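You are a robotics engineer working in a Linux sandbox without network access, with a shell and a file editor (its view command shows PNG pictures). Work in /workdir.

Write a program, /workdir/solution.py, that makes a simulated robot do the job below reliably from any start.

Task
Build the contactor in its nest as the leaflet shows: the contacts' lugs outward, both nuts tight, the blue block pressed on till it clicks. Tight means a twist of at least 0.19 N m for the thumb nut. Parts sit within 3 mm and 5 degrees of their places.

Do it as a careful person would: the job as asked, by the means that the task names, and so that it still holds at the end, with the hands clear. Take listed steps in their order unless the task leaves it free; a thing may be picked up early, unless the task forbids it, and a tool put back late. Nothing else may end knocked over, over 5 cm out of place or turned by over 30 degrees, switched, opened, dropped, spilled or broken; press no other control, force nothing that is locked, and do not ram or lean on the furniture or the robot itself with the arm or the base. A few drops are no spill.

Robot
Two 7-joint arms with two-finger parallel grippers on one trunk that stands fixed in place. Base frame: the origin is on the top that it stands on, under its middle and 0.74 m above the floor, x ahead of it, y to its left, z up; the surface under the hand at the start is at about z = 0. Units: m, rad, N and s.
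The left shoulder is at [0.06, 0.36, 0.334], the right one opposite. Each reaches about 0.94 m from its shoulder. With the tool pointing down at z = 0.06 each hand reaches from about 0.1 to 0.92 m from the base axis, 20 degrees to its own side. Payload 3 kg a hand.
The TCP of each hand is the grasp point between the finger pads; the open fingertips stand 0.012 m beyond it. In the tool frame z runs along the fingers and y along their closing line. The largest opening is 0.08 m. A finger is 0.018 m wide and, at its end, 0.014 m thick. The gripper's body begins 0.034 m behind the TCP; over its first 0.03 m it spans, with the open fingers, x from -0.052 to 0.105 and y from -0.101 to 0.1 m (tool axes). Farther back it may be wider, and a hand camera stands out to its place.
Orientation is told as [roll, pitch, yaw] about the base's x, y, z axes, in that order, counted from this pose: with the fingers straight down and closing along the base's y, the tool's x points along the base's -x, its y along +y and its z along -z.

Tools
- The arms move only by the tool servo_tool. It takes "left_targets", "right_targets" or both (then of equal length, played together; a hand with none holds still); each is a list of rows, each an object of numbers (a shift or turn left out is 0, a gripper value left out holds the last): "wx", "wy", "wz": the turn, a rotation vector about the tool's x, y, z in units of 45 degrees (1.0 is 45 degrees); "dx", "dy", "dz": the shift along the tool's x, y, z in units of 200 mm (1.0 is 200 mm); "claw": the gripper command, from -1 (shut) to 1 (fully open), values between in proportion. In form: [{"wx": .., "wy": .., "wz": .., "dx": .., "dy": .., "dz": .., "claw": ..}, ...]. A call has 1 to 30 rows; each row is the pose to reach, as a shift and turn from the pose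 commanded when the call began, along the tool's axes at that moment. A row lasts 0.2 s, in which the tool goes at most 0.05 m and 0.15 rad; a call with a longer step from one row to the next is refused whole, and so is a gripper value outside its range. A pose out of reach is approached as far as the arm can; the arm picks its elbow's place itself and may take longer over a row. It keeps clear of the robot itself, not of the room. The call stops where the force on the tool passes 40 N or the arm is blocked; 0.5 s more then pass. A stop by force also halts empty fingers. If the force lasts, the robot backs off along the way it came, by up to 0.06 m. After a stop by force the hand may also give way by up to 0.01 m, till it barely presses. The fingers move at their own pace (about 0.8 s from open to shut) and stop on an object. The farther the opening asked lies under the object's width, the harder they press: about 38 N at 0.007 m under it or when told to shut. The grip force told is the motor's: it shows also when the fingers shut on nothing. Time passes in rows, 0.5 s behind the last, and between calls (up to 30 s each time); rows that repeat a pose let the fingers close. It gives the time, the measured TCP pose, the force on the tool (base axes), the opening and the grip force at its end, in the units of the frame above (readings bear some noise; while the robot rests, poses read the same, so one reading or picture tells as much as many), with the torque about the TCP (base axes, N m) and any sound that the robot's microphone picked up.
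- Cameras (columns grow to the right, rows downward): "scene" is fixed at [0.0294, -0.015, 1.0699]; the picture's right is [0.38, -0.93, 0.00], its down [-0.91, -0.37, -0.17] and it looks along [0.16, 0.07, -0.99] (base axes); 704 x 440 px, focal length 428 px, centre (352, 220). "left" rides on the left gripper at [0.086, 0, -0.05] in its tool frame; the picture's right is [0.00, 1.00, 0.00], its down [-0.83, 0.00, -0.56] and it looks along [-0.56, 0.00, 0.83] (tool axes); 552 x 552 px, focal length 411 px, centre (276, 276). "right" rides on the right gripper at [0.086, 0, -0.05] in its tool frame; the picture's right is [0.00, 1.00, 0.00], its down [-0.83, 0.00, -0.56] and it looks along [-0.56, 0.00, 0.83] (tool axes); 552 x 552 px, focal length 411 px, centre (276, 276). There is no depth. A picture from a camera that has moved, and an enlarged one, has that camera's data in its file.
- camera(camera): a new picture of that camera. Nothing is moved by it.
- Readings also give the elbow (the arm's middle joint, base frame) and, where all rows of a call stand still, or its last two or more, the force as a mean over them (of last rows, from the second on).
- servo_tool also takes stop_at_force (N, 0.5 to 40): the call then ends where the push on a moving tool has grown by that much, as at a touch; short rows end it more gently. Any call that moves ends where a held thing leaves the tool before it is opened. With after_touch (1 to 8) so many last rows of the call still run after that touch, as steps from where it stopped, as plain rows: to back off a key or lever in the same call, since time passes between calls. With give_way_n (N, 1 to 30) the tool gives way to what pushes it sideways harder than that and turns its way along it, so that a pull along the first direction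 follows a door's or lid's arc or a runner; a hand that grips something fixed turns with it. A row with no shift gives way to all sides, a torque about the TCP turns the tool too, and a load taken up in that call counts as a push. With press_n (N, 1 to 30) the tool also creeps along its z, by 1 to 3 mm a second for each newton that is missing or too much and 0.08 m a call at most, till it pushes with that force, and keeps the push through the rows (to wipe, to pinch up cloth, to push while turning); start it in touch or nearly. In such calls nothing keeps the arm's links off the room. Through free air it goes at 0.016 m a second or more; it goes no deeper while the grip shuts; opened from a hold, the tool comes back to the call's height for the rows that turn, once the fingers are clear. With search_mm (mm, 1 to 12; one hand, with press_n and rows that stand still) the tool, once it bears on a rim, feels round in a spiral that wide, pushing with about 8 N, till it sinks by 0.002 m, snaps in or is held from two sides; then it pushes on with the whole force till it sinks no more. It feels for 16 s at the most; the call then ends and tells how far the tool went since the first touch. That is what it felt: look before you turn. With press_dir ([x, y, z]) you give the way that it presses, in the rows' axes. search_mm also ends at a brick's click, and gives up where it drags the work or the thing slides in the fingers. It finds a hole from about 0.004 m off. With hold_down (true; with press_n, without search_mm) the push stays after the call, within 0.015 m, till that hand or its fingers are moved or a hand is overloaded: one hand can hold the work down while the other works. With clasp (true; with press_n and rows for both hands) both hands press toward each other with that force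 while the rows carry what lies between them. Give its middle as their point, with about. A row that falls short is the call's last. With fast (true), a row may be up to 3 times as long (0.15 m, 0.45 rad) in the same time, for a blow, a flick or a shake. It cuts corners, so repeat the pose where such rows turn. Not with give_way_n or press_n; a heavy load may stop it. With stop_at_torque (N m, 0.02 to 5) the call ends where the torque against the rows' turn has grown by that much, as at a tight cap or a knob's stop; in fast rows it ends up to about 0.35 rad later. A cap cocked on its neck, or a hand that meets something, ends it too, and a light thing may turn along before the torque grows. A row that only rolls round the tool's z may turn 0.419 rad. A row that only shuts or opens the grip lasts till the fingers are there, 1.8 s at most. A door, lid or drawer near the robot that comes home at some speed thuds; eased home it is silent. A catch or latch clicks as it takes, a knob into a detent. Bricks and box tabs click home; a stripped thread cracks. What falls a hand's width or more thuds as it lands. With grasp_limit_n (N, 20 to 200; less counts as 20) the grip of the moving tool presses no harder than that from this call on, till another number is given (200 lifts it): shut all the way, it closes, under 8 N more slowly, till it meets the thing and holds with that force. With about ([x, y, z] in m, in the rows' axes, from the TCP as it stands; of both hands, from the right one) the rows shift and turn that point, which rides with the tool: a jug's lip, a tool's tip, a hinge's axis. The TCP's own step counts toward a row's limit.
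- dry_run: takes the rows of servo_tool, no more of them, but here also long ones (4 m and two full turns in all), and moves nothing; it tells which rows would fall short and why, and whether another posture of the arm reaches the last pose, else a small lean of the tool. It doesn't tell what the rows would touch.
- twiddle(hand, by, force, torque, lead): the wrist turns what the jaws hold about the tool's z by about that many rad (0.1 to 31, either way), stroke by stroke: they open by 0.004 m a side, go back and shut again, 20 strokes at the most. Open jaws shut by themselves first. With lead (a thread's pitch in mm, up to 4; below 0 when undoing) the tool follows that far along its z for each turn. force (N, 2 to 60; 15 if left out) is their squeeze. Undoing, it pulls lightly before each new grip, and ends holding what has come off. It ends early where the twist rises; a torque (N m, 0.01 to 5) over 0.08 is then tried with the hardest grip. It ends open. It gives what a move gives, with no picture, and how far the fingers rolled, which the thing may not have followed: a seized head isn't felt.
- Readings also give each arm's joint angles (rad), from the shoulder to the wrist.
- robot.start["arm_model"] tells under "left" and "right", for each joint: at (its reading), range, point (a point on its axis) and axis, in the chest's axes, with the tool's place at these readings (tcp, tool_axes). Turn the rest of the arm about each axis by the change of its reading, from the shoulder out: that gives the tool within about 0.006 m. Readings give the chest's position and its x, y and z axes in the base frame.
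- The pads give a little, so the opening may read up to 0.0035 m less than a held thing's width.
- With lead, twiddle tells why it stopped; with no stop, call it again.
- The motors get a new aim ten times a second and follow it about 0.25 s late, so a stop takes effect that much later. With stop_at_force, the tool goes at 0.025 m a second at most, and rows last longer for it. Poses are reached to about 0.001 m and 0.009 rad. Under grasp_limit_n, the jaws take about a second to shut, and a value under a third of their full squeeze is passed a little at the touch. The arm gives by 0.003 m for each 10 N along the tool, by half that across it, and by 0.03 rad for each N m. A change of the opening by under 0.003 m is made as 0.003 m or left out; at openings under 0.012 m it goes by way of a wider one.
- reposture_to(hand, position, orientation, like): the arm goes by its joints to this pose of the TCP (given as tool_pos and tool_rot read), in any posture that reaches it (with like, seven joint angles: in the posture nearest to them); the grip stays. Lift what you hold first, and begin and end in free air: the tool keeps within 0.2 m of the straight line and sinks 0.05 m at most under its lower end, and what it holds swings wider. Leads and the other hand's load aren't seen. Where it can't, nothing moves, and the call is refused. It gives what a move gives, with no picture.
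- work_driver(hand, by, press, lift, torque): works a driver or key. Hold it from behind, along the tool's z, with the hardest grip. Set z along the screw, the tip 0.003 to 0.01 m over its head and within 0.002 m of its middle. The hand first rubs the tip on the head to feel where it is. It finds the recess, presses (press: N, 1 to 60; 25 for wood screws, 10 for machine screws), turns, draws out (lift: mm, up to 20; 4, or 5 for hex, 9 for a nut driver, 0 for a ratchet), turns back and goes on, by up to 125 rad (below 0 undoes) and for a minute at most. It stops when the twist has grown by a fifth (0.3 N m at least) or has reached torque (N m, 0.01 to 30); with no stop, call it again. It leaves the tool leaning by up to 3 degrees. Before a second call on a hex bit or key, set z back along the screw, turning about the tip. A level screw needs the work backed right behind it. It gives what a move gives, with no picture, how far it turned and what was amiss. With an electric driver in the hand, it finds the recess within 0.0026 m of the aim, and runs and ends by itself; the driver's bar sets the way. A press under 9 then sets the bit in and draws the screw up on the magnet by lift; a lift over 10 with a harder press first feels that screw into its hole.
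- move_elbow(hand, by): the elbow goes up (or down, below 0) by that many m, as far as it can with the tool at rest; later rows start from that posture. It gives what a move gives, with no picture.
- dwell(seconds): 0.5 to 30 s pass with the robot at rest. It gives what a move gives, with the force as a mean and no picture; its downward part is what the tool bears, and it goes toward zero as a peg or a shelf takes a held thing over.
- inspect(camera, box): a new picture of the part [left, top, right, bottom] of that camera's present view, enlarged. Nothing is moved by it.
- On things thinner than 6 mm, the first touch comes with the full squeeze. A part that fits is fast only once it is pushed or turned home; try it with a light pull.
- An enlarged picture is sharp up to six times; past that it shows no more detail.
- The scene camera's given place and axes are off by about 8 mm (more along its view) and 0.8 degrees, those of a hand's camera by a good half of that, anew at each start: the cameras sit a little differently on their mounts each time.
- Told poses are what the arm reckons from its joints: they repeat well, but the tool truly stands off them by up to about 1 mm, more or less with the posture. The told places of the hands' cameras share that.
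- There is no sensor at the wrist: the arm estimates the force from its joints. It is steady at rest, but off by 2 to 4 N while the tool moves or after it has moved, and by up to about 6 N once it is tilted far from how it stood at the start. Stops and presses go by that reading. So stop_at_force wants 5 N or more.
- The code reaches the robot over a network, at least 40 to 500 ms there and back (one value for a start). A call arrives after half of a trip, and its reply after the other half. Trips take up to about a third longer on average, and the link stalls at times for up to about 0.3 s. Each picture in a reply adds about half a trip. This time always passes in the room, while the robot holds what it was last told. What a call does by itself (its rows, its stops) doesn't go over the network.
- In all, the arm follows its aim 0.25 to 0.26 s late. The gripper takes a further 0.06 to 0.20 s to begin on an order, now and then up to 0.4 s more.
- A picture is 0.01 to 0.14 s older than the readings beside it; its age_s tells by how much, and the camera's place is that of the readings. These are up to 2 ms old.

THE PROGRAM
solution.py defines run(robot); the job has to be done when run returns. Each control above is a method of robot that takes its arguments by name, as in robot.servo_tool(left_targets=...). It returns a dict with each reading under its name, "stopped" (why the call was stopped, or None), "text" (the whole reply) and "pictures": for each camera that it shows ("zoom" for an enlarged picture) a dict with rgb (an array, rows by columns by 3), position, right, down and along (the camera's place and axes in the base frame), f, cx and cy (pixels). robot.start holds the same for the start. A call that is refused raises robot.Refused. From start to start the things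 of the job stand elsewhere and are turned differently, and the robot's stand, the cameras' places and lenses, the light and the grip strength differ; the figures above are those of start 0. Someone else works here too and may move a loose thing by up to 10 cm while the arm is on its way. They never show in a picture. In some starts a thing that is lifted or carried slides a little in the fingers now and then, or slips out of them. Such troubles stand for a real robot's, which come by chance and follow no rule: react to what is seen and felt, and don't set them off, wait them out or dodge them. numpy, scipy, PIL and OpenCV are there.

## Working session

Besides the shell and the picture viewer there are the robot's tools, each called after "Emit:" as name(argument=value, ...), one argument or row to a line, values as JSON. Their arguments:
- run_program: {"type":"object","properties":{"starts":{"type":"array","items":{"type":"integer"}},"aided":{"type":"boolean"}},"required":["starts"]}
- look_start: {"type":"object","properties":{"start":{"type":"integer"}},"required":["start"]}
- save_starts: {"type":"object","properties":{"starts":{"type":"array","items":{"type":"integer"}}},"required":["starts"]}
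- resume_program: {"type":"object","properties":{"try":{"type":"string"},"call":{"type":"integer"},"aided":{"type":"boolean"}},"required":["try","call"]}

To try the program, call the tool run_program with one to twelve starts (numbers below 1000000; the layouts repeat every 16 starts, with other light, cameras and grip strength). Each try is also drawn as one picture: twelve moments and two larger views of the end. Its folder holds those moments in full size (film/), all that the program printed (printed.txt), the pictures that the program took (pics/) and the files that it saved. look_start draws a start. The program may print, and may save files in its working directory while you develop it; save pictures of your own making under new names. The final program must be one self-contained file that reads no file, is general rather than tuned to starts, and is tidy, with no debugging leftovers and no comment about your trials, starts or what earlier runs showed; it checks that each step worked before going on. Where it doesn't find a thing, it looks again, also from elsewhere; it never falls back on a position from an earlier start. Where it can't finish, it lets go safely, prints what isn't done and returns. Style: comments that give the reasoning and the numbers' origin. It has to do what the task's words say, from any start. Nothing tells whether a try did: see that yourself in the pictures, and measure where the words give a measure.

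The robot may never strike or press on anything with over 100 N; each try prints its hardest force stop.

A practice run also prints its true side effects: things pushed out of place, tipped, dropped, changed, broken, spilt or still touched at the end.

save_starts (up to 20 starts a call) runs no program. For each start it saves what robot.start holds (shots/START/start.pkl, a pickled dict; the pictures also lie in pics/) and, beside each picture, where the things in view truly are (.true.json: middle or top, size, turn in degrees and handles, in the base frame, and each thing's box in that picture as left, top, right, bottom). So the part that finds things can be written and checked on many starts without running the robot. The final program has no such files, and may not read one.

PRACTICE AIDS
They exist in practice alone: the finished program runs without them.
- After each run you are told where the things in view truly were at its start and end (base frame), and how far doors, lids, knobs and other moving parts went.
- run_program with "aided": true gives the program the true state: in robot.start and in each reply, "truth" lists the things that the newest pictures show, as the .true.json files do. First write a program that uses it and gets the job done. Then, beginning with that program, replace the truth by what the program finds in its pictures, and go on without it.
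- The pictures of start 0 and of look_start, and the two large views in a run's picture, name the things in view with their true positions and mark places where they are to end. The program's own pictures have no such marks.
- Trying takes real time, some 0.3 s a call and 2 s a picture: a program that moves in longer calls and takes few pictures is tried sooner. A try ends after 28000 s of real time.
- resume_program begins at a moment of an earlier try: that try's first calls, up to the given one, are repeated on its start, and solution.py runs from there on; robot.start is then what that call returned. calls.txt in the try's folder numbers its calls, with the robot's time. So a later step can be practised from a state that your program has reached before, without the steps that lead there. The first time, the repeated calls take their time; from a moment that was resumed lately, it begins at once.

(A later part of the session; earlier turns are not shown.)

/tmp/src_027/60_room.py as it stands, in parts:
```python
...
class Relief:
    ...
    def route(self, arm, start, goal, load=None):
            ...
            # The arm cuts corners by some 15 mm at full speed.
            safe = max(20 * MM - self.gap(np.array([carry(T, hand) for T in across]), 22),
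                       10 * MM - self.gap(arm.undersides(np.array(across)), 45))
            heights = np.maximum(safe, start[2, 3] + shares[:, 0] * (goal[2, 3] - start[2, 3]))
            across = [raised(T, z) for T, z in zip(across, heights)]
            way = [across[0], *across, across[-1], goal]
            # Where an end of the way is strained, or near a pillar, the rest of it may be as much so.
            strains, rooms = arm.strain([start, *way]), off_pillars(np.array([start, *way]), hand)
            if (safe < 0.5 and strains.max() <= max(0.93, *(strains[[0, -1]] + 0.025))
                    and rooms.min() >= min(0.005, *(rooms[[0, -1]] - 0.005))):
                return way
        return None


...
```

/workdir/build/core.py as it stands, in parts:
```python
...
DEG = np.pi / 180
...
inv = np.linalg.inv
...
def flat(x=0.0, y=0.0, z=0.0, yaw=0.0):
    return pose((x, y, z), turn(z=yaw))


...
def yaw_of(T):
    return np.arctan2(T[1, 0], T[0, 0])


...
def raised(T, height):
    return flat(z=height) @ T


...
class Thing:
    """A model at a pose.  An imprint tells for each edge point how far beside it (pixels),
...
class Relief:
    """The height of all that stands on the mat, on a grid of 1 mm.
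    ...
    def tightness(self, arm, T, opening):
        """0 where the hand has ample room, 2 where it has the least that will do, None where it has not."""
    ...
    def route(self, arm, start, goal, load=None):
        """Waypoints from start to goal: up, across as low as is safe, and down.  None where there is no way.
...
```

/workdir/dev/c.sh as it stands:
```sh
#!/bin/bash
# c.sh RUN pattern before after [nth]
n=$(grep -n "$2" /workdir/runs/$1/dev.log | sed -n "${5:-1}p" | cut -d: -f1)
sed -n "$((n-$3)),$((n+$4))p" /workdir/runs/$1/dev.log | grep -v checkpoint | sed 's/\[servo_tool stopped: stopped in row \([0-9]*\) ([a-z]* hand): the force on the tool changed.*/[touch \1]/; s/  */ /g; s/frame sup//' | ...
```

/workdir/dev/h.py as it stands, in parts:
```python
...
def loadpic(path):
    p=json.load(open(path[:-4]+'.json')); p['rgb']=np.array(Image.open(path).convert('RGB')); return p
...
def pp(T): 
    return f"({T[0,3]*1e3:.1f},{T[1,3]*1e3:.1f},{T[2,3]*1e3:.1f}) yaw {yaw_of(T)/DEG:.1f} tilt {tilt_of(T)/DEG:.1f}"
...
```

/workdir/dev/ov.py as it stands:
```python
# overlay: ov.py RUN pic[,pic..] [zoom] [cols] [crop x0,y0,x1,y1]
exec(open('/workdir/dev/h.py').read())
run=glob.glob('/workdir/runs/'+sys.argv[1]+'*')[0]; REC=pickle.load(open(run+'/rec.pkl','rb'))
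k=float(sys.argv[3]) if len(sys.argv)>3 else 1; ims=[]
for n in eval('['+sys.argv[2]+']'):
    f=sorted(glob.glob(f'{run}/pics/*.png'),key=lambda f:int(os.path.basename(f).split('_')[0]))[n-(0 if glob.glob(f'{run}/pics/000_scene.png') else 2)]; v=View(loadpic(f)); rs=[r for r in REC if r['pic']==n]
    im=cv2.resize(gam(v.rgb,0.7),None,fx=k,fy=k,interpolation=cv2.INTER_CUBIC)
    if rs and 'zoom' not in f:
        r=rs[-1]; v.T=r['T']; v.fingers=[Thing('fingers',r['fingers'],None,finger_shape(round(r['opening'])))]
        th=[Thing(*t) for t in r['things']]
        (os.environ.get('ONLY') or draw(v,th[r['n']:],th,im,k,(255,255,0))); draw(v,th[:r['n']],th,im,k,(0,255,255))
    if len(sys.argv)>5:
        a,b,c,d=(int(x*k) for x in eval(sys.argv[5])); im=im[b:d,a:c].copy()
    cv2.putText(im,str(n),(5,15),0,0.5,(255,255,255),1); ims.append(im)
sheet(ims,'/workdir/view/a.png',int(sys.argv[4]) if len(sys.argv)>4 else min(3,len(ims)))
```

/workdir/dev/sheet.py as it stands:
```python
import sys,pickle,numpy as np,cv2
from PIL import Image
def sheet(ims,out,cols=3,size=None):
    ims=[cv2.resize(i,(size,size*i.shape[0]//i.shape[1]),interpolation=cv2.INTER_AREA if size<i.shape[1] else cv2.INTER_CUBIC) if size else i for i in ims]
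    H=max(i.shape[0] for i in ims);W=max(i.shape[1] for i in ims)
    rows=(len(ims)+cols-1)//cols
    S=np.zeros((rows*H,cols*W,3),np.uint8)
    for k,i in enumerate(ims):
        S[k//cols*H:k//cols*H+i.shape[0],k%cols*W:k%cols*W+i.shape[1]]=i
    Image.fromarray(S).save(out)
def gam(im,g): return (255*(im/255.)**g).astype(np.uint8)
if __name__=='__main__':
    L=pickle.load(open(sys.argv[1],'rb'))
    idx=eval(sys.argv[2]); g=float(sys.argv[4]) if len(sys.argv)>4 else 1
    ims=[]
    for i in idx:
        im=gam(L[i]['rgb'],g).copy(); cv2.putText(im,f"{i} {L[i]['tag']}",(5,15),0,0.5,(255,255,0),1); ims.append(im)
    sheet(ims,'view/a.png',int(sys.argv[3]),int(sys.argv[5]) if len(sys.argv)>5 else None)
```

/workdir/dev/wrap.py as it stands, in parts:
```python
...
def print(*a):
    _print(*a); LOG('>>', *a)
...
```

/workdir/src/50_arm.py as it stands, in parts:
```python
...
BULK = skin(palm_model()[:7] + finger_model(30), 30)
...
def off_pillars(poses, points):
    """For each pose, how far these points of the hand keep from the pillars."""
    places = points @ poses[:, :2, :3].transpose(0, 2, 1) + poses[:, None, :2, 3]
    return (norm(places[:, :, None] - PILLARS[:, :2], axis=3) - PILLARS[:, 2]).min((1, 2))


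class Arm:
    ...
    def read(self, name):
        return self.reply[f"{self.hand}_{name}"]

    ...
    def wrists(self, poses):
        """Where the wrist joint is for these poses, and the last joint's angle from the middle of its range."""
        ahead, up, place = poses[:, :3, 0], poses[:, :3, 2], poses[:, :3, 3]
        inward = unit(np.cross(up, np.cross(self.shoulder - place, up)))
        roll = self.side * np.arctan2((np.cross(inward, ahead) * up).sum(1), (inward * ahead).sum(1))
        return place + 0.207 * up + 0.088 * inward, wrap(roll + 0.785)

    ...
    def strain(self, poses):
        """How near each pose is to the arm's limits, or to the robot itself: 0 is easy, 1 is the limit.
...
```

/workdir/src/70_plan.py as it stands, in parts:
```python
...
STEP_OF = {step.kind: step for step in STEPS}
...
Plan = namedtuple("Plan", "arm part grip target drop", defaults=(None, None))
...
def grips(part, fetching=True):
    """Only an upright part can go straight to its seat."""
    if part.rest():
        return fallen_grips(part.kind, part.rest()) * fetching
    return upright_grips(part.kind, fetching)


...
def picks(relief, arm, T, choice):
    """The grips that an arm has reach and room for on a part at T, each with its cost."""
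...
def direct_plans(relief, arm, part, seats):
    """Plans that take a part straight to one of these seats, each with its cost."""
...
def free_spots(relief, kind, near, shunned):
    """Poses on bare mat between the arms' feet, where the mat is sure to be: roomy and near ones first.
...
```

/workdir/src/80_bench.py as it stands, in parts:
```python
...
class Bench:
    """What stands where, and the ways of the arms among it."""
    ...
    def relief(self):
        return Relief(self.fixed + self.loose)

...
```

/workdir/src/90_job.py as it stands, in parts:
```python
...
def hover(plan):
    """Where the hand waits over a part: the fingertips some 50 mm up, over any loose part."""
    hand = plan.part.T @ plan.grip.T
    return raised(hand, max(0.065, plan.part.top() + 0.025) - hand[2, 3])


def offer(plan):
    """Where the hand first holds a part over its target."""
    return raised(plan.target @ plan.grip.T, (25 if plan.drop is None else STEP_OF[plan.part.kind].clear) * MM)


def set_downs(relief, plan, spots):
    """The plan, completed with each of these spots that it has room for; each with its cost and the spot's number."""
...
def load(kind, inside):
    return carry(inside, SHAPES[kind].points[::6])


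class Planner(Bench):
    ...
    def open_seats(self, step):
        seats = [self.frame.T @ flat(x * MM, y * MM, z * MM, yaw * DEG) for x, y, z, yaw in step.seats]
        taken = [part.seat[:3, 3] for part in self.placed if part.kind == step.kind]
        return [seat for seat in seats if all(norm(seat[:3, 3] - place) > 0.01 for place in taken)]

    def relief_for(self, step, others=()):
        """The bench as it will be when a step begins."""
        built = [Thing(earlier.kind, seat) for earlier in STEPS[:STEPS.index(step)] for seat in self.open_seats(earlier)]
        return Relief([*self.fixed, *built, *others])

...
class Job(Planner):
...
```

```bash
cd /workdir && n=$(grep -n "no block can" runs/030_start21/dev.log | head -1 | cut -d: -f1); sed -n "$((n-22)),$((n+1))p" runs/030_start21/dev.log | cut -c1-200; grep -h "PICK block" runs/0*_start5/dev.log | cut -c1-160; grep stock runs/030_start21/dev.log | cut -c1-900
```

```text
 813    held -0.7 -0.4 -2.7 0.1 0.4 1.8 sup 0.91 open 23.2 pic 210
 813       off -0.3 0.3 19.2 0.4 0.0 0.1 frame sup 0.82 F [3.9, -0.3, 1.9]
 815    held -0.7 -0.4 -2.8 0.1 0.3 1.8 sup 0.92 open 23.2 pic 211
 815       off -0.1 0.6 15.1 -0.3 -0.0 0.2 frame sup 0.82 F [2.2, -1.8, 1.2]
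 816    [servo_tool stopped: stopped in row 10 (left hand): the force on the tool changed by as much as was asked; the ]
 817    held -0.6 -0.4 -2.7 0.0 0.5 1.8 sup 0.88 open 23.2 pic 212
 817       off -0.7 0.7 4.3 0.0 -0.1 -0.1 frame sup 0.84 F [1.3, 0.0, 3.2]
 817    left 4.3
 818    screw (31, 0.08, 15) False 15.376 z 132.1
 819    SITS nut -1.1 0.4 3.5 -0.2 0.2 -0.0 sup 0.34 0.75 0.88 0.88 0.89 0.35 0.34 pic 213
 821    screw (31, 0.08, 15) False 15.708 z 128.4
 822    SITS nut -1.2 0.4 1.5 -0.1 0.3 -0.0 sup 0.91 0.92 0.92 0.84 0.29 0.32 0.27 pic 214
 824    [twiddle stopped: the twist at the wrist rose to the torque asked for]
 824    screw (31, 0.08, 15) True 6.667 z 126.4
 825    SITS nut -0.3 0.0 0.2 -0.1 0.1 0.0 sup 0.93 0.92 0.86 0.24 0.20 0.17 0.18 pic 215
 827    [twiddle stopped: the twist at the wrist rose to the torque asked for]
 827    screw (2, 0.3, 60) True 0.646 z 126.3
 828    SITS nut 0.3 -0.6 0.5 -0.4 -0.3 -0.0 sup 0.96 1.00 0.69 0.25 0.21 0.21 0.19 pic 216
 830    [twiddle stopped: the twist at the wrist rose to the torque asked for]
 830    screw (2, 0.3, 60) True 0.035 z 127.5
 834    SITS nut -0.1 0.1 0.2 0.3 0.4 0.0 sup 0.93 0.76 0.25 0.36 0.33 pic 217
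 834 checkpoint cpu 83
 846 >> Setback: no block can be taken from where it lies
 846 checkpoint cpu 93
  59 stock leaflet (552,-176,-0) 90d missing {} 18 [('contact', '(397,-467,0) -98d'), ('rail', '(291,108,0) 82d'), ('block', '(34,-531,-0) 128d'), ('contact', '(160,-160,-0) -178d'), ('nut', '(230,-509,0) -0d'), ('coil', '(280,225,0) 76d'), ('nut', '(408,-322,-0) 0d'), ('rail', '(174,-37,0) 153d'), ('bridge', '(402,-252,0) 159d'), ('contact', '(373,-590,0) -96d'), ('contact', '(420,-532,0) -160d'), ('contact', '(242,-659,-0) 42d'), ('contact', '(354,-138,-0) -40d'), ('spring', '(104,-237,-0) -0d'), ('carrier', '(111,65,0) 129d'), ('bridge', '(300,-473,-0) 73d'), ('chute', '(354,-75,0) 0d'), ('bridge', '(227,-349,0) 30d')]
```

View /workdir/runs/030_start21/film.png

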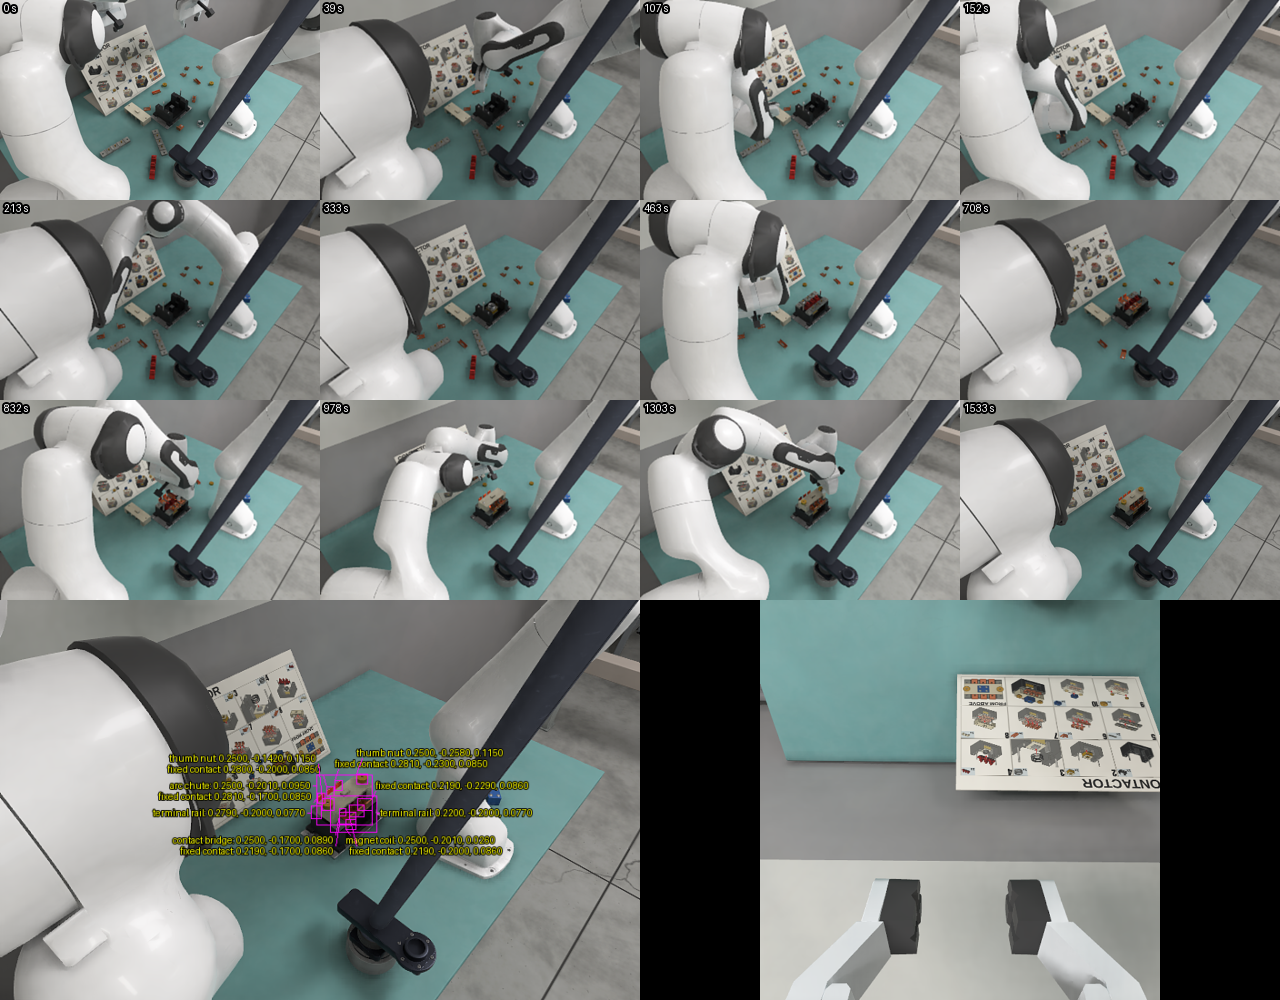

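```bash
cd /workdir && cat > dev/st.py <<'E'
# loads a checkpoint into a Job without a robot
exec(open('/workdir/dev/h.py').read())
class Fake:
    class Refused(Exception): pass
    start=pickle.load(open('/workdir/shots/0/start.pkl','rb'))
def state(run,call):
    j=Job(Fake()); s=pickle.load(open(f'/workdir/runs/{run}/state/{call}.pkl','rb'))
    for a,d in zip(j.arms,s['arms']): a.__dict__.update(d)
    def thing(d):
        t=Thing(d['kind'],d['T']); t.__dict__.update(d); return t
    for k in ('frame','nest','leaflet'): setattr(j,k,thing(s[k][0]))
    for k in ('loose','placed'): setattr(j,k,[thing(d) for d in s[k]])
    return j
E
cat > dev/t1.py <<'E'
exec(open('/workdir/dev/st.py').read())
j=state('030_start21',834); part=j.loose[0]; print([(t.kind,pp(t.T)) for t in j.loose]); relief=j.relief()
for arm in j.arms:
    print(arm.hand,pp(arm.aim),arm.shoulder)
    for g in grips(part):
        H=part.T@g.T; s=arm.strain([H,raised(H,0.045)]).max()
        w,r=arm.wrists(H[None])
        if s<1.15: print('  ',pp(H),'lean %.0f'%(np.arcsin(-H[2,0])/DEG),'strain %.2f'%s,'roll %.2f'%r[0],'pil %.3f'%off_pillars(H[None],BULK)[0],'tight',relief.tightness(arm,H,g.opening),'route',relief.route(arm,arm.aim,hover(Plan(arm,part,g))) is not None)
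E
python3 dev/t1.py; sed -n '/^834 /,/^847 /p' runs/030_start21/calls.txt
```

```text
[('block', '(34.0,-531.2,-0.0) yaw 127.9 tilt 0.0')]
left (251.5,-257.4,166.6) yaw 28.8 tilt 0.1 [0.06  0.36  0.334]
right (399.9,-380.0,679.7) yaw -179.9 tilt 0.1 [ 0.06  -0.36   0.334]
   (36.5,-534.3,26.9) yaw 127.9 tilt 30.0 lean -30 strain 1.08 roll 0.33 pil 0.027 tight 0 route True
   (36.3,-534.1,26.8) yaw -52.1 tilt 27.0 lean 27 strain 1.12 roll -2.82 pil 0.026 tight 0 route True
   (37.2,-535.2,27.0) yaw 127.9 tilt 40.0 lean -40 strain 0.94 roll 0.38 pil 0.036 tight 0 route True
   (37.7,-535.9,26.7) yaw 127.9 tilt 48.0 lean -48 strain 0.82 roll 0.40 pil 0.042 tight 0 route True
   (38.1,-536.4,26.3) yaw 127.9 tilt 55.0 lean -55 strain 0.76 roll 0.42 pil 0.047 tight 0 route True
   (38.3,-536.7,27.0) yaw 127.9 tilt 60.0 lean -60 strain 0.75 roll 0.42 pil 0.050 tight 2 route True
   (30.9,-533.6,26.9) yaw 37.9 tilt 30.0 lean -30 strain 1.07 roll 1.21 pil 0.024 tight 0 route True
   (31.2,-533.4,26.8) yaw -142.1 tilt 27.0 lean 27 strain 1.11 roll -1.92 pil 0.031 tight 0 route True
   (30.0,-534.3,27.0) yaw 37.9 tilt 40.0 lean -40 strain 0.92 roll 1.17 pil 0.035 tight 0 route True
   (29.4,-534.8,26.7) yaw 37.9 tilt 48.0 lean -48 strain 0.81 roll 1.15 pil 0.045 tight 0 route True
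   (28.9,-535.2,26.3) yaw 37.9 tilt 55.0 lean -55 strain 0.75 roll 1.13 pil 0.051 tight 0 route True
   (28.6,-535.4,27.0) yaw 37.9 tilt 60.0 lean -60 strain 0.75 roll 1.13 pil 0.051 tight 2 route True
834 1447.1 s camera
835 1447.9 s dry_run
836 1453.9 s servo_tool
837 1455.5 s servo_tool
838 1456.5 s reposture_to
839 1456.6 s dry_run
840 1458.1 s dry_run
841 1459.3 s dry_run
842 1460.7 s dry_run
843 1462.3 s dry_run
844 1463.6 s dry_run
845 1464.6 s dry_run
846 1465.6 s dry_run
847 1466.8 s dry_run
```

```bash
cd /workdir && cat > dev/t1.py <<'E'
exec(open('/workdir/dev/st.py').read())
j=state('030_start21',834); part=j.loose[0]; relief=j.relief()
Arm.can=lambda s,p:True; Bench.clear_for=lambda s,a:None
arm=j.arms[1]; step=STEP_OF['block']
without=Relief(j.fixed); spots=free_spots(without,'block',part.T[:3,3],[])
print(len(spots),{tuple(np.round(s[:2,3],2).tolist()) for s in spots})
later=j.relief_for(step,[]); seats=j.open_seats(step)
for cost,g in list(picks(relief,arm,part.T,grips(part)))[:6]:
    print('grip',pp(part.T@g.T))
    sd=list(set_downs(without,Plan(arm,part,g),spots)); print(' set downs',len(sd))
    for c,n,p in sd[:60:6]:
        w=min((c for a in j.arms for c,_ in direct_plans(later,a,Thing('block',spots[n]),seats)),default=99)
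        print('   ',pp(p.target@g.T),'worth %.1f'%w,'route',relief.route(arm,hover(p),offer(p),load('block',inv(g.T))) is not None)
E
python3 dev/t1.py
```

```text
357 {(0.12, 0.06), (0.22, 0.0), (0.24, -0.04), (0.38, -0.14), (0.16, 0.0), (0.36, -0.28), (0.14, 0.04), (0.14, -0.32), (0.2, 0.02), (0.38, -0.32), (0.38, -0.24), (0.34, -0.04), (0.26, -0.02), (0.32, -0.04), (0.38, -0.26), (0.14, -0.18), (0.38, -0.18), (0.38, -0.1), (0.12, -0.32), (0.14, -0.04), (0.36, -0.24), (0.38, -0.04), (0.16, -0.3), (0.24, 0.02), (0.38, -0.2), (0.3, 0.0), (0.14, -0.08), (0.38, -0.12), (0.36, -0.02), (0.12, -0.18)}
grip (37.2,-535.2,27.0) yaw 127.9 tilt 40.0
 set downs 86
    (117.4,-175.5,27.0) yaw -60.0 tilt 40.0 worth 99.0 route False
    (140.0,-74.9,27.0) yaw -90.0 tilt 40.0 worth 0.9 route False
    (165.1,0.0,27.0) yaw 180.0 tilt 40.0 worth 0.9 route False
    (254.9,-20.0,27.0) yaw -0.0 tilt 40.0 worth 1.2 route False
    (255.5,-17.4,27.0) yaw -30.0 tilt 40.0 worth 0.6 route False
    (220.0,5.1,27.0) yaw -90.0 tilt 40.0 worth 0.5 route False
    (315.5,-37.4,27.0) yaw -30.0 tilt 40.0 worth 1.0 route False
    (194.9,20.0,27.0) yaw -0.0 tilt 40.0 worth 1.0 route False
    (197.4,24.5,27.0) yaw -60.0 tilt 40.0 worth 0.8 route False
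    (145.1,40.0,27.0) yaw 180.0 tilt 40.0 worth 1.4 route False
grip (37.7,-535.9,26.7) yaw 127.9 tilt 48.0
 set downs 88
    (117.0,-174.9,26.7) yaw -60.0 tilt 48.0 worth 99.0 route False
    (134.1,-80.0,26.7) yaw -0.0 tilt 48.0 worth 0.9 route False
    (134.9,-177.0,26.7) yaw -30.0 tilt 48.0 worth 99.0 route False
    (160.0,5.9,26.7) yaw -90.0 tilt 48.0 worth 1.1 route False
    (263.0,-14.9,26.7) yaw -120.0 tilt 48.0 worth 0.5 route False
    (225.9,0.0,26.7) yaw 180.0 tilt 48.0 worth 0.8 route False
    (323.0,-34.9,26.7) yaw -120.0 tilt 48.0 worth 0.5 route False
    (240.0,-34.1,26.7) yaw -90.0 tilt 48.0 worth 0.4 route False
    (205.1,23.0,26.7) yaw -150.0 tilt 48.0 worth 0.9 route False
    (340.0,-34.1,26.7) yaw -90.0 tilt 48.0 worth 0.4 route False
grip (38.1,-536.4,26.3) yaw 127.9 tilt 55.0
 set downs 82
    (116.7,-174.3,26.3) yaw -60.0 tilt 55.0 worth 99.0 route False
    (133.4,-80.0,26.3) yaw -0.0 tilt 55.0 worth 0.9 route False
    (134.3,-176.7,26.3) yaw -30.0 tilt 55.0 worth 99.0 route False
    (154.3,3.3,26.3) yaw -30.0 tilt 55.0 worth 1.0 route False
    (256.7,-14.3,26.3) yaw -60.0 tilt 55.0 worth 0.5 route False
    (223.3,5.7,26.3) yaw -120.0 tilt 55.0 worth 0.6 route False
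    (316.7,-34.3,26.3) yaw -60.0 tilt 55.0 worth 0.5 route False
    (234.3,-36.7,26.3) yaw -30.0 tilt 55.0 worth 1.1 route False
    (200.0,26.6,26.3) yaw -90.0 tilt 55.0 worth 0.7 route False
    (140.0,33.4,26.3) yaw 90.0 tilt 55.0 worth 1.4 route False
grip (38.3,-536.7,27.0) yaw 127.9 tilt 60.0
 set downs 80
    (116.5,-174.0,27.0) yaw -60.0 tilt 60.0 worth 99.0 route True
    (133.1,-80.0,27.0) yaw -0.0 tilt 60.0 worth 0.9 route False
    (154.0,-3.5,27.0) yaw 30.0 tilt 60.0 worth 0.8 route False
    (154.0,3.5,27.0) yaw -30.0 tilt 60.0 worth 1.0 route False
    (254.0,-16.5,27.0) yaw -30.0 tilt 60.0 worth 0.6 route False
    (220.0,6.9,27.0) yaw -90.0 tilt 60.0 worth 0.5 route False
    (314.0,-36.5,27.0) yaw -30.0 tilt 60.0 worth 1.0 route False
    (193.1,20.0,27.0) yaw -0.0 tilt 60.0 worth 1.0 route False
    (196.5,26.0,27.0) yaw -60.0 tilt 60.0 worth 0.8 route False
    (146.0,43.5,27.0) yaw -150.0 tilt 60.0 worth 1.3 route False
grip (30.0,-534.3,27.0) yaw 37.9 tilt 40.0
 set downs 86
    (117.4,-175.5,27.0) yaw -60.0 tilt 40.0 worth 99.0 route False
    (135.5,-77.4,27.0) yaw -30.0 tilt 40.0 worth 1.9 route False
    (155.5,2.6,27.0) yaw -30.0 tilt 40.0 worth 1.1 route False
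    (260.0,-14.9,27.0) yaw -90.0 tilt 40.0 worth 1.2 route False
    (262.6,-15.5,27.0) yaw -120.0 tilt 40.0 worth 0.6 route False
    (225.1,0.0,27.0) yaw 180.0 tilt 40.0 worth 0.5 route False
    (322.6,-35.5,27.0) yaw -120.0 tilt 40.0 worth 1.0 route False
    (200.0,25.1,27.0) yaw -90.0 tilt 40.0 worth 1.0 route False
    (204.5,22.6,27.0) yaw -150.0 tilt 40.0 worth 0.8 route False
    (140.0,45.1,27.0) yaw -90.0 tilt 40.0 worth 1.4 route False
grip (29.4,-534.8,26.7) yaw 37.9 tilt 48.0
 set downs 88
    (117.0,-174.9,26.7) yaw -60.0 tilt 48.0 worth 99.0 route False
    (140.0,-74.1,26.7) yaw -90.0 tilt 48.0 worth 0.9 route False
    (134.9,-177.0,26.7) yaw -30.0 tilt 48.0 worth 99.0 route False
    (157.0,-5.1,26.7) yaw 60.0 tilt 48.0 worth 1.0 route False
    (254.1,-20.0,26.7) yaw -0.0 tilt 48.0 worth 0.4 route False
    (214.9,3.0,26.7) yaw -30.0 tilt 48.0 worth 0.6 route False
    (320.0,-34.1,26.7) yaw -90.0 tilt 48.0 worth 1.1 route False
    (234.9,-37.0,26.7) yaw -30.0 tilt 48.0 worth 0.5 route False
    (194.1,20.0,26.7) yaw -0.0 tilt 48.0 worth 0.7 route False
    (337.0,-34.9,26.7) yaw -60.0 tilt 48.0 worth 0.6 route False
```

```bash
cd /workdir && cat > dev/t1.py <<'E'
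exec(open('/workdir/dev/st.py').read())
j=state('030_start21',834); part=j.loose[0]; relief=j.relief()
arm=j.arms[1]
src=open('src/60_room.py').read().replace("            if (safe < 0.5 and","            print('   bow',bow,'sweep %.1f safe %.2f'%(sweep,safe),'strain %.2f at %d/%d'%(strains.max(),strains.argmax(),len(strains)),'roll %.2f'%abs(arm.wrists(np.array(way))[1]).max(),'room %.3f'%rooms.min())\n            if (safe < 0.5 and")
exec(src); relief=Relief(j.fixed+j.loose)
g=[g for c,g in picks(relief,arm,part.T,grips(part))][1]
for T in (flat(.38,-.32,0,180*DEG),flat(.38,-.32,0,-90*DEG),flat(.2,0,0,-90*DEG)):
    H=T@flat(yaw=-yaw_of(g.T))@g.T; print(pp(H),arm.strain([H]))
    p=Plan(arm,part,g,H@inv(g.T),None)
    relief.route(arm,hover(p),offer(p),load('block',inv(g.T)))
E
python3 dev/t1.py
```

```text
(385.9,-320.0,26.7) yaw 180.0 tilt 48.0 [0.318]
   bow [0. 0.] sweep 0.9 safe 0.22 strain 0.99 at 5/16 roll 0.95 room 0.007
   bow [0. 0.] sweep -5.4 safe 0.22 strain 1.77 at 26/48 roll 2.88 room -0.094
   bow [ 0.055 -0.025] sweep 0.9 safe 0.22 strain 0.86 at 4/20 roll 0.92 room 0.030
(380.0,-314.1,26.7) yaw -90.0 tilt 48.0 [0.521]
   bow [0. 0.] sweep 2.5 safe 0.13 strain 1.01 at 7/25 roll 0.37 room -0.006
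   bow [0. 0.] sweep -3.8 safe 0.14 strain 1.69 at 18/36 roll 1.89 room -0.088
   bow [ 0.055 -0.024] sweep 2.5 safe 0.13 strain 0.89 at 4/25 roll 0.38 room 0.023
(200.0,5.9,26.7) yaw -90.0 tilt 48.0 [0.614]
   bow [0. 0.] sweep 2.5 safe 0.15 strain 1.47 at 9/25 roll 1.14 room -0.095
   bow [0. 0.] sweep -3.8 safe 0.14 strain 1.74 at 17/36 roll 0.99 room -0.097
   bow [0.032 0.051] sweep 2.5 safe 0.15 strain 1.45 at 7/25 roll 1.24 room -0.087
   bow [0.032 0.051] sweep -3.8 safe 0.14 strain 1.77 at 13/36 roll 1.08 room -0.096
   bow [0.066 0.075] sweep 2.5 safe 0.17 strain 1.39 at 6/27 roll 1.27 room -0.073
   bow [0.066 0.075] sweep -3.8 safe 0.17 strain 1.71 at 12/36 roll 1.39 room -0.095
   bow [0.079 0.127] sweep 2.5 safe 0.17 strain 1.41 at 7/31 roll 1.41 room -0.077
   bow [0.079 0.127] sweep -3.8 safe 0.17 strain 1.72 at 11/36 roll 1.52 room -0.097
   bow [0.131 0.151] sweep 2.5 safe 0.17 strain 1.32 at 6/35 roll 1.40 room -0.060
   bow [0.131 0.151] sweep -3.8 safe 0.17 strain 1.76 at 11/36 roll 3.10 room -0.095
   bow [0.158 0.255] sweep 2.5 safe 0.17 strain 1.36 at 6/42 roll 1.60 room -0.070
   bow [0.158 0.255] sweep -3.8 safe 0.17 strain 1.75 at 10/42 roll 2.98 room -0.094
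```

```bash
cd /workdir && n=$(grep -n "left the tool" runs/030_start28/dev.log | head -1 | cut -d: -f1); sed -n "$((n-8)),\$p" runs/030_start28/dev.log | grep -v "checkpoint\|short\|dry" | head -50 | cut -c1-150; dev/c.sh 030_start17 "closed to 13" 6 22
```

```text
  94 PICK contact right (460,21,0) -51d w 20.8 hand (450,13,15) -141d -> MAT (460,-160,0) -60d drop None rest 0 0
 102    took -0.7 -0.3 0.2 0.0 0.3 -0.1 z 0.1 sup 0.72 open 20.4 pic 33
 106    held -0.8 -0.3 0.2 0.0 0.3 -0.1 sup 0.96 open 20.4 pic 34
 108    [servo_tool stopped: stopped in row 5 (right hand): the force on the tool changed by as much as was asked; the ]
 116 PICK chute left (463,279,0) 92d w 22 hand (463,279,46) -178d -> MAT (400,-280,0) 90d drop None rest 0 0
 119    not sighted chute pic 36
 129    took 0.4 0.3 0.8 -0.1 0.2 0.1 z 1.0 sup 0.91 open 21.1 pic 39
 132    [servo_tool stopped: stopped in row 18 (left hand): the held thing left the tool; the commanded pose is now the]
 132 >> Setback: the left arm stopped on its way: stopped in row 18 (left hand): the held thing left the tool; the commanded pose is now the measured 
 132 RECOVER at (400,-280,90) -180d gripping False
 135    new chute (406,-248,1) 91d rest 0 pic 40
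 137 PICK bridge left (215,63,-0) 38d w 45.8 hand (213,62,19) 38d tilt 15 -> MAT (240,-20,0) 60d drop None rest 0 0
 146    took 1.4 0.2 0.5 -0.2 0.1 -0.0 z 0.3 sup 0.90 open 45.2 pic 43
 150    held 1.4 0.2 0.5 -0.1 0.4 0.0 sup 0.70 open 45.2 pic 44
 152    [servo_tool stopped: stopped in row 5 (left hand): the force on the tool changed by as much as was asked; the c]
 163 PICK coil right (229,343,-0) 80d w 42 hand (231,342,35) -10d tilt 15 -> MAT (420,200,0) 30d drop None rest 0 0
 166    gone coil (229,343,-0) 80d pic 46
 166    new coil (217,394,0) 83d rest 0 pic 46
 183 PICK coil left (217,394,0) 83d w 42 hand (222,394,36) 173d tilt 40 -> MAT (140,80,0) 90d drop None rest 0 0
 190    took 0.3 0.3 -0.4 0.0 -0.2 0.2 z 0.6 sup 0.97 open 41.8 pic 48
 195    held 0.3 0.3 -0.4 -0.0 -0.4 0.2 sup 0.91 open 41.8 pic 49
 197    [servo_tool stopped: stopped in row 5 (left hand): the force on the tool changed by as much as was asked; the c]
 205 PICK coil right (141,80,0) 90d w 42 hand (147,80,34) -0d -> (0,0,12) -90d drop 0.0 rest 0 0
 215    took 0.6 -0.3 -0.0 0.0 0.2 0.1 z 1.2 sup 0.75 open 41.8 pic 53
 219    held 0.8 -0.3 0.1 0.0 0.1 0.1 sup 0.76 open 41.8 pic 54
 219       off 1.4 -1.8 48.6 0.1 -0.1 0.5 frame sup 0.73 F [1.7, -0.7, 0.4]
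 221    held 0.9 -0.3 0.2 0.0 0.1 0.1 sup 0.74 open 41.8 pic 55
 221       off 0.2 0.8 41.3 0.2 -0.0 -0.0 frame sup 0.73 F [0.3, -0.4, 0.9]
 223    held 0.9 -0.3 0.2 0.0 0.1 0.1 sup 0.77 open 41.8 pic 56
 223       off 0.6 -0.8 36.7 0.1 -0.0 -0.1 frame sup 0.74 F [0.1, 0.7, 0.3]
 225    held 0.9 -0.3 0.2 0.1 0.2 0.1 sup 0.78 open 41.8 pic 57
 225       off -0.4 0.2 35.9 0.1 -0.0 -0.1 frame sup 0.75 F [0.5, 1.2, 0.4]
 227    held 0.9 -0.3 0.2 0.1 0.2 0.1 sup 0.69 open 41.8 pic 58
 227       off -0.6 0.4 -0.1 -0.1 0.1 -0.0 frame sup 0.74 F [-0.9, 1.2, 4.3]
 227    left -0.1
 230    SITS coil -0.5 0.3 0.6 0.6 -0.0 -0.1 sup 0.86 0.64 0.36 0.32 0.26 pic 59
 236 PICK spring left (388,366,-0) 0d w 31.6 hand (388,366,16) 60d -> (0,-0,40) -100d drop 0.0 rest 0 0
 240    gone bridge (375,294,0) 50d pic 60
 240    new bridge (374,294,0) 51d rest 0 pic 60
 246    took 0.4 -0.0 0.2 0.1 0.2 0.0 z 0.4 sup 0.64 open 31.3 pic 62
 249    [servo_tool stopped: stopped in row 9 (left hand): the held thing left the tool; the commanded pose is now the ]
 249 >> Setback: the left arm stopped on its way: stopped in row 9 (left hand): the held thing left the tool; the commanded pose is now the measured o
 249 RECOVER at (400,239,149) 55d gripping False
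 537 >> NOT FINISHED no further spring is to be seen
 541 END real 697 cpu 66
 168 off 0.2 0.6 -0.2 0.1 0.2 0.2  0.78 F [-1.4, -1.0, 0.3]
 168 left -0.2
 171 SITS spring 0.2 -0.3 0.3 0.0 1.1 -0.0 sup 0.67 0.59 0.58 0.44 0.42 pic 55
 173 PICK carrier right (307,142,0) 9d w 5 hand (336,146,42) -81d -> MAT (240,200,0) -30d drop None rest 0 0
 178 not sighted carrier pic 57
 181 >> Setback: the fingers closed to 13.3 mm on the carrier, not to 5
 181 RECOVER at (340,144,41) -81d gripping False
 183 [servo_tool stopped: stopped in row 2 (right hand): the force on the tool passed its limit at 40 N (the readings are from after the stop); the commanded po
 183 >> Setback: the right arm stopped on its way: stopped in row 2 (right hand): the force on the tool passed its limit at 40 N (the readings are from after th
 183 RECOVER at (339,144,42) -80d gripping False
 186 new carrier (309,140,0) 10d rest 0 pic 58
 188 PICK carrier right (309,140,0) 10d w 73.8 hand (309,140,28) -80d -> MAT (260,180,0) 30d drop None rest 0 0
 191 reconsider carrier rest 0 pic 59
 195 took 1.0 0.1 0.3 -0.1 0.1 -0.0 z 0.9 sup 0.89 open 73.7 pic 60
 199 held 1.0 0.1 0.3 -0.1 0.1 -0.1 sup 0.87 open 73.7 pic 61
 205 PICK carrier right (260,181,0) 30d w 17.8 hand (260,181,28) -150d -> (-0,0,54) -0d drop 0.0 rest 0 0
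 208 reconsider carrier rest 0 pic 63
 212 took 1.0 0.1 0.7 0.2 -0.0 0.2 z 0.9 sup 0.79 open 17.9 pic 64
 217 held 1.0 0.1 0.7 0.2 -0.0 0.1 sup 0.77 open 17.9 pic 65
 217 off -3.1 1.1 69.0 -0.2 0.4 -0.2  0.76 F [-1.6, -1.1, -1.2]
 219 held 1.0 0.1 0.7 0.2 -0.0 0.2 sup 0.84 open 17.9 pic 66
 219 off 0.5 0.0 13.1 -0.3 -0.4 -0.2  0.79 F [-1.3, -0.6, -1.1]
 221 held 1.0 0.1 0.7 0.2 -0.1 0.2 sup 0.70 open 17.9 pic 67
 221 off 0.3 0.4 7.2 0.4 0.2 -0.1  0.79 F [-0.6, -1.2, -0.8]
 222 [touch 6]
 223 held 1.0 0.1 0.7 0.2 -0.1 0.2 sup 0.83 open 17.9 pic 68
```

```bash
cd /workdir && python3 dev/ov.py 030_start17 56,57,58 1 3 && cp view/a.png view/b.png && python3 - <<'E'
exec(open('/workdir/dev/h.py').read())
run='runs/030_start28'
fs=sorted(glob.glob(f'{run}/pics/*.png'),key=lambda f:int(os.path.basename(f).split('_')[0]))
ims=[]
for n in (63,64,65,66,67):
    p=loadpic(fs[n]); print(fs[n],p['position'])
a=loadpic(fs[63])['rgb']; t=[loadpic(fs[i])['rgb'] for i in (64,65,66,67)]
b=np.vstack([np.hstack(t[:2]),np.hstack(t[2:])])
sheet([cv2.resize(a,(800,800)),cv2.resize(b,(800,800),interpolation=cv2.INTER_AREA)],'view/a.png',2)
E
```

```text
runs/030_start28/pics/289_left.png [0.4513, 0.3091, 0.1994]
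runs/030_start28/pics/292_zoom.png [0.4009, 0.2382, 0.3497]
runs/030_start28/pics/293_zoom.png [0.4009, 0.2382, 0.3497]
runs/030_start28/pics/294_zoom.png [0.4009, 0.2382, 0.3498]
runs/030_start28/pics/295_zoom.png [0.4009, 0.2382, 0.3497]
```

View /workdir/view/a.png

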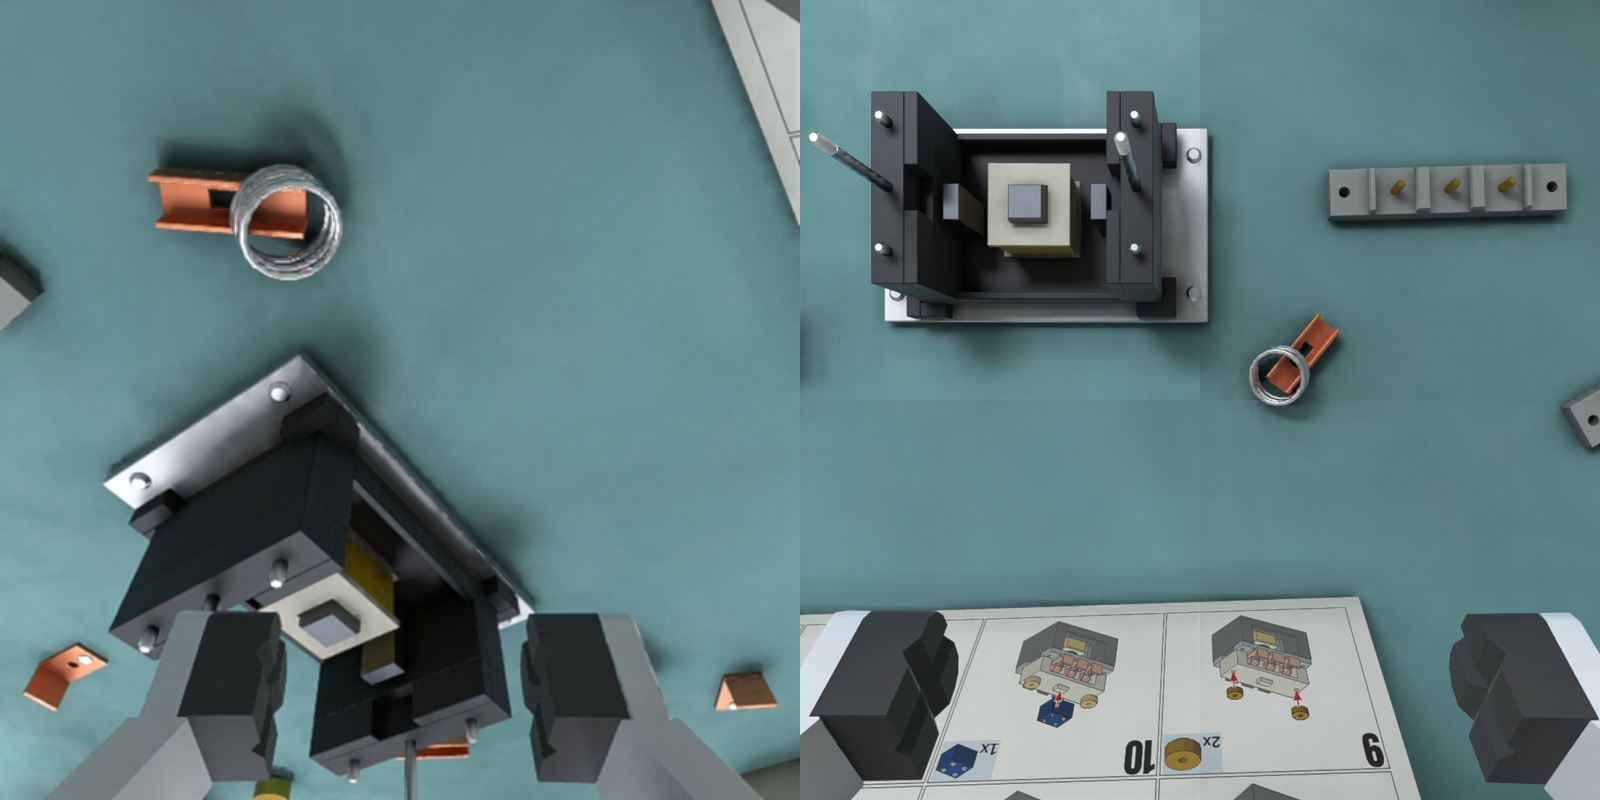

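View /workdir/view/b.png

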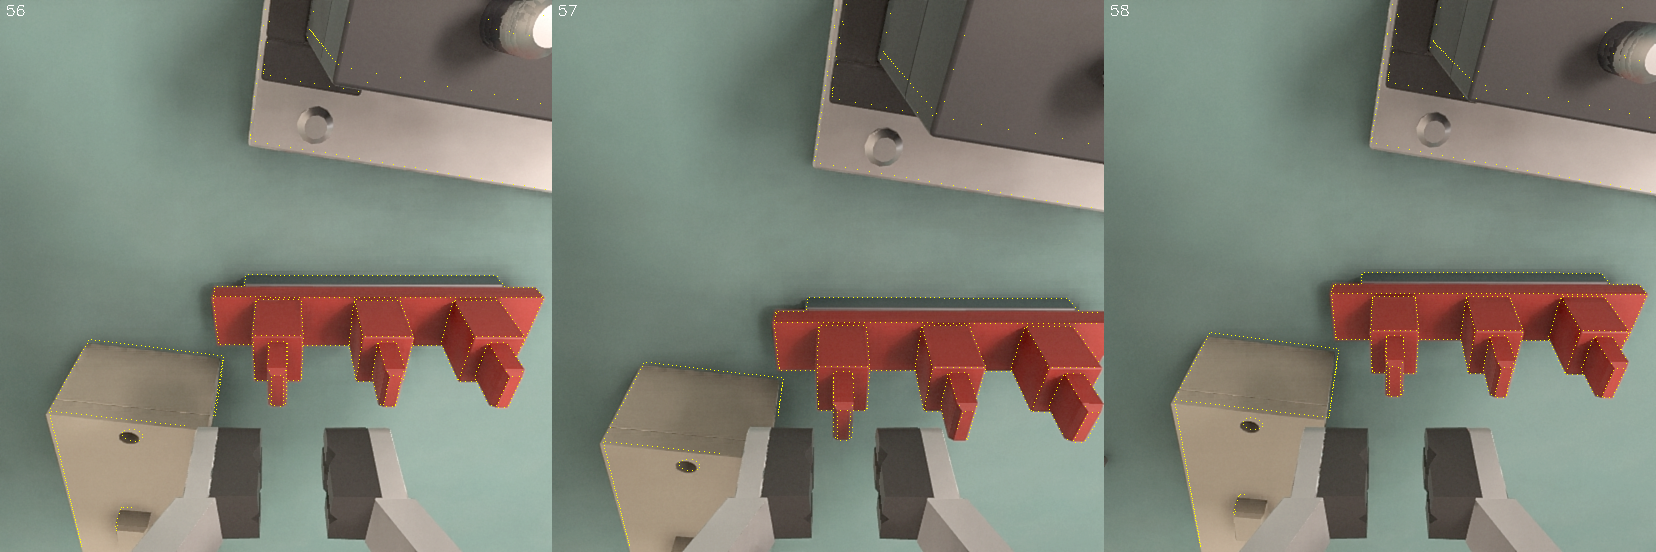

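```bash
cd /workdir && sed -n '/^176 /,/^186 /p' runs/030_start17/calls.txt; cat > solution.py <<'E'
def run(robot):
    def show(t, r): print(t, r['right_tool_pos'], r['right_wrist_force'], r['right_ft_torque'], r['right_opening'], r['right_grasp_force'], r['right_joint angles'], r.get('stopped'), r.get('heard'))
    show('start', robot.start)
    robot.camera(camera='right')
    show('shut', robot.servo_tool(right_targets=[{'claw': -1}]))
    robot.camera(camera='right'); robot.camera(camera='scene')
    show('hold', robot.servo_tool(right_targets=[{'claw': 13.3/40-1}]))
    robot.camera(camera='right')
    show('rise', robot.servo_tool(right_targets=[{'dz': -0.05}, {'dz': -0.1}, {'dz': -0.15}]))
    robot.camera(camera='right')
E
```

```text
176 296.8 s camera
177 298.5 s servo_tool
178 299.0 s camera
179 300.5 s servo_tool
180 302.2 s servo_tool
181 303.5 s servo_tool
182 305.3 s servo_tool
183 306.6 s servo_tool
184 307.7 s servo_tool
185 309.5 s servo_tool
186 309.9 s camera
```

Emit:
resume_program(
  try="030_start17",
  call=180,
  aided=true,
)

```text
start 17: the program ran to its end; ended at 310 s after 8 calls; force stops 0; side effects: none; picture: runs/031_start17/film.png
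truly, at the start (base frame, m): magnet coil middle [0.228, 0.242, 0.014], turned 78.0 degrees; return spring middle [0.124, -0.029, 0.007], turned 38.0 degrees; contact carrier middle [0.309, 0.139, 0.02], turned -171.0 degrees; contact bridge middle [0.14, 0.133, 0.006], turned 23.0 degrees; contact bridge middle [0.398, -0.153, 0.006], turned 138.0 degrees; contact bridge middle [0.195, -0.06, 0.006], turned 13.0 degrees; terminal rail middle [0.271, 0.403, 0.011], turned 5.0 degrees; fixed contact middle [0.464, -0.279, 0.01], turned -138.0 degrees; fixed contact middle [0.288, -0.133, 0.01], turned 110.0 degrees; fixed contact middle [0.084, -0.107, 0.01], turned -88.0 degrees; terminal rail middle [0.529, 0.276, 0.011], turned 15.0 degrees; fixed contact middle [0.327, -0.224, 0.01], turned -117.0 degrees; fixed contact middle [0.424, -0.094, 0.01], turned -18.0 degrees; fixed contact middle [0.208, -0.404, 0.01], turned -109.0 degrees; arc chute middle [0.417, 0.14, 0.02], turned 75.0 degrees; thumb nut middle [0.253, -0.196, 0.007], turned -112.0 degrees
truly, at the end (base frame, m): magnet coil middle [0.301, -0.001, 0.026], turned 0.0 degrees; return spring middle [0.301, 0.0, 0.047], turned 28.0 degrees; contact carrier middle [0.308, 0.138, 0.02], turned -171.0 degrees; contact bridge middle [0.14, 0.133, 0.006], turned 23.0 degrees; contact bridge middle [0.195, -0.06, 0.006], turned 13.0 degrees; terminal rail middle [0.271, 0.403, 0.011], turned 5.0 degrees; fixed contact middle [0.179, -0.158, 0.01], turned -120.0 degrees; fixed contact middle [0.084, -0.107, 0.01], turned -88.0 degrees; terminal rail middle [0.529, 0.276, 0.011], turned 15.0 degrees; arc chute middle [0.381, 0.241, 0.02], turned 90.0 degrees; thumb nut middle [0.253, -0.196, 0.007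], turned -112.0 degrees; thumb nut middle [0.278, -0.26, 0.007], turned -177.0 degrees; magnet frame middle [0.3, 0.0, 0.063], turned -90.0 degrees; leaflet middle [0.599, -0.024, 0.133], turned -89.0 degrees
start [0.3397, 0.1439, 0.041] [-1.2, -0.4, -2.2] [0.07, -0.43, 0.17] 0.0144 0.1 [0.695, 0.618, 0.346, 2.08, -0.424, 0.51, -0.382] None None
shut [0.3398, 0.1437, 0.0411] [-1.0, -0.3, -2.0] [0.06, -0.42, 0.16] 0.0133 35.8 [0.695, 0.618, 0.346, 2.08, -0.424, 0.51, -0.38] None None
hold [0.3398, 0.1437, 0.041] [-1.2, -0.4, -2.1] [0.06, -0.45, 0.16] 0.0137 14.7 [0.695, 0.618, 0.346, 2.08, -0.424, 0.51, -0.38] None None
rise [0.3395, 0.1442, 0.0709] [-1.8, 0.0, -1.5] [0.15, -0.61, -0.06] 0.0129 0.1 [0.667, 0.55, 0.382, 2.101, -0.387, 0.553, -0.403] None None
```

```bash
cd /workdir && ls runs/031_start17/pics; python3 - <<'E'
exec(open('/workdir/dev/h.py').read())
fs=[f for f in sorted(glob.glob('runs/031_start17/pics/*right.png'))][-4:]
sheet([cv2.resize(loadpic(f)['rgb'][250:552,120:450],None,fx=2,fy=2,interpolation=cv2.INTER_CUBIC) for f in fs],'view/a.png',2)
E
```

```text
215_right.json
215_right.png
217_right.json
217_right.png
218_scene.json
218_scene.png
220_right.json
220_right.png
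222_right.json
222_right.png
```

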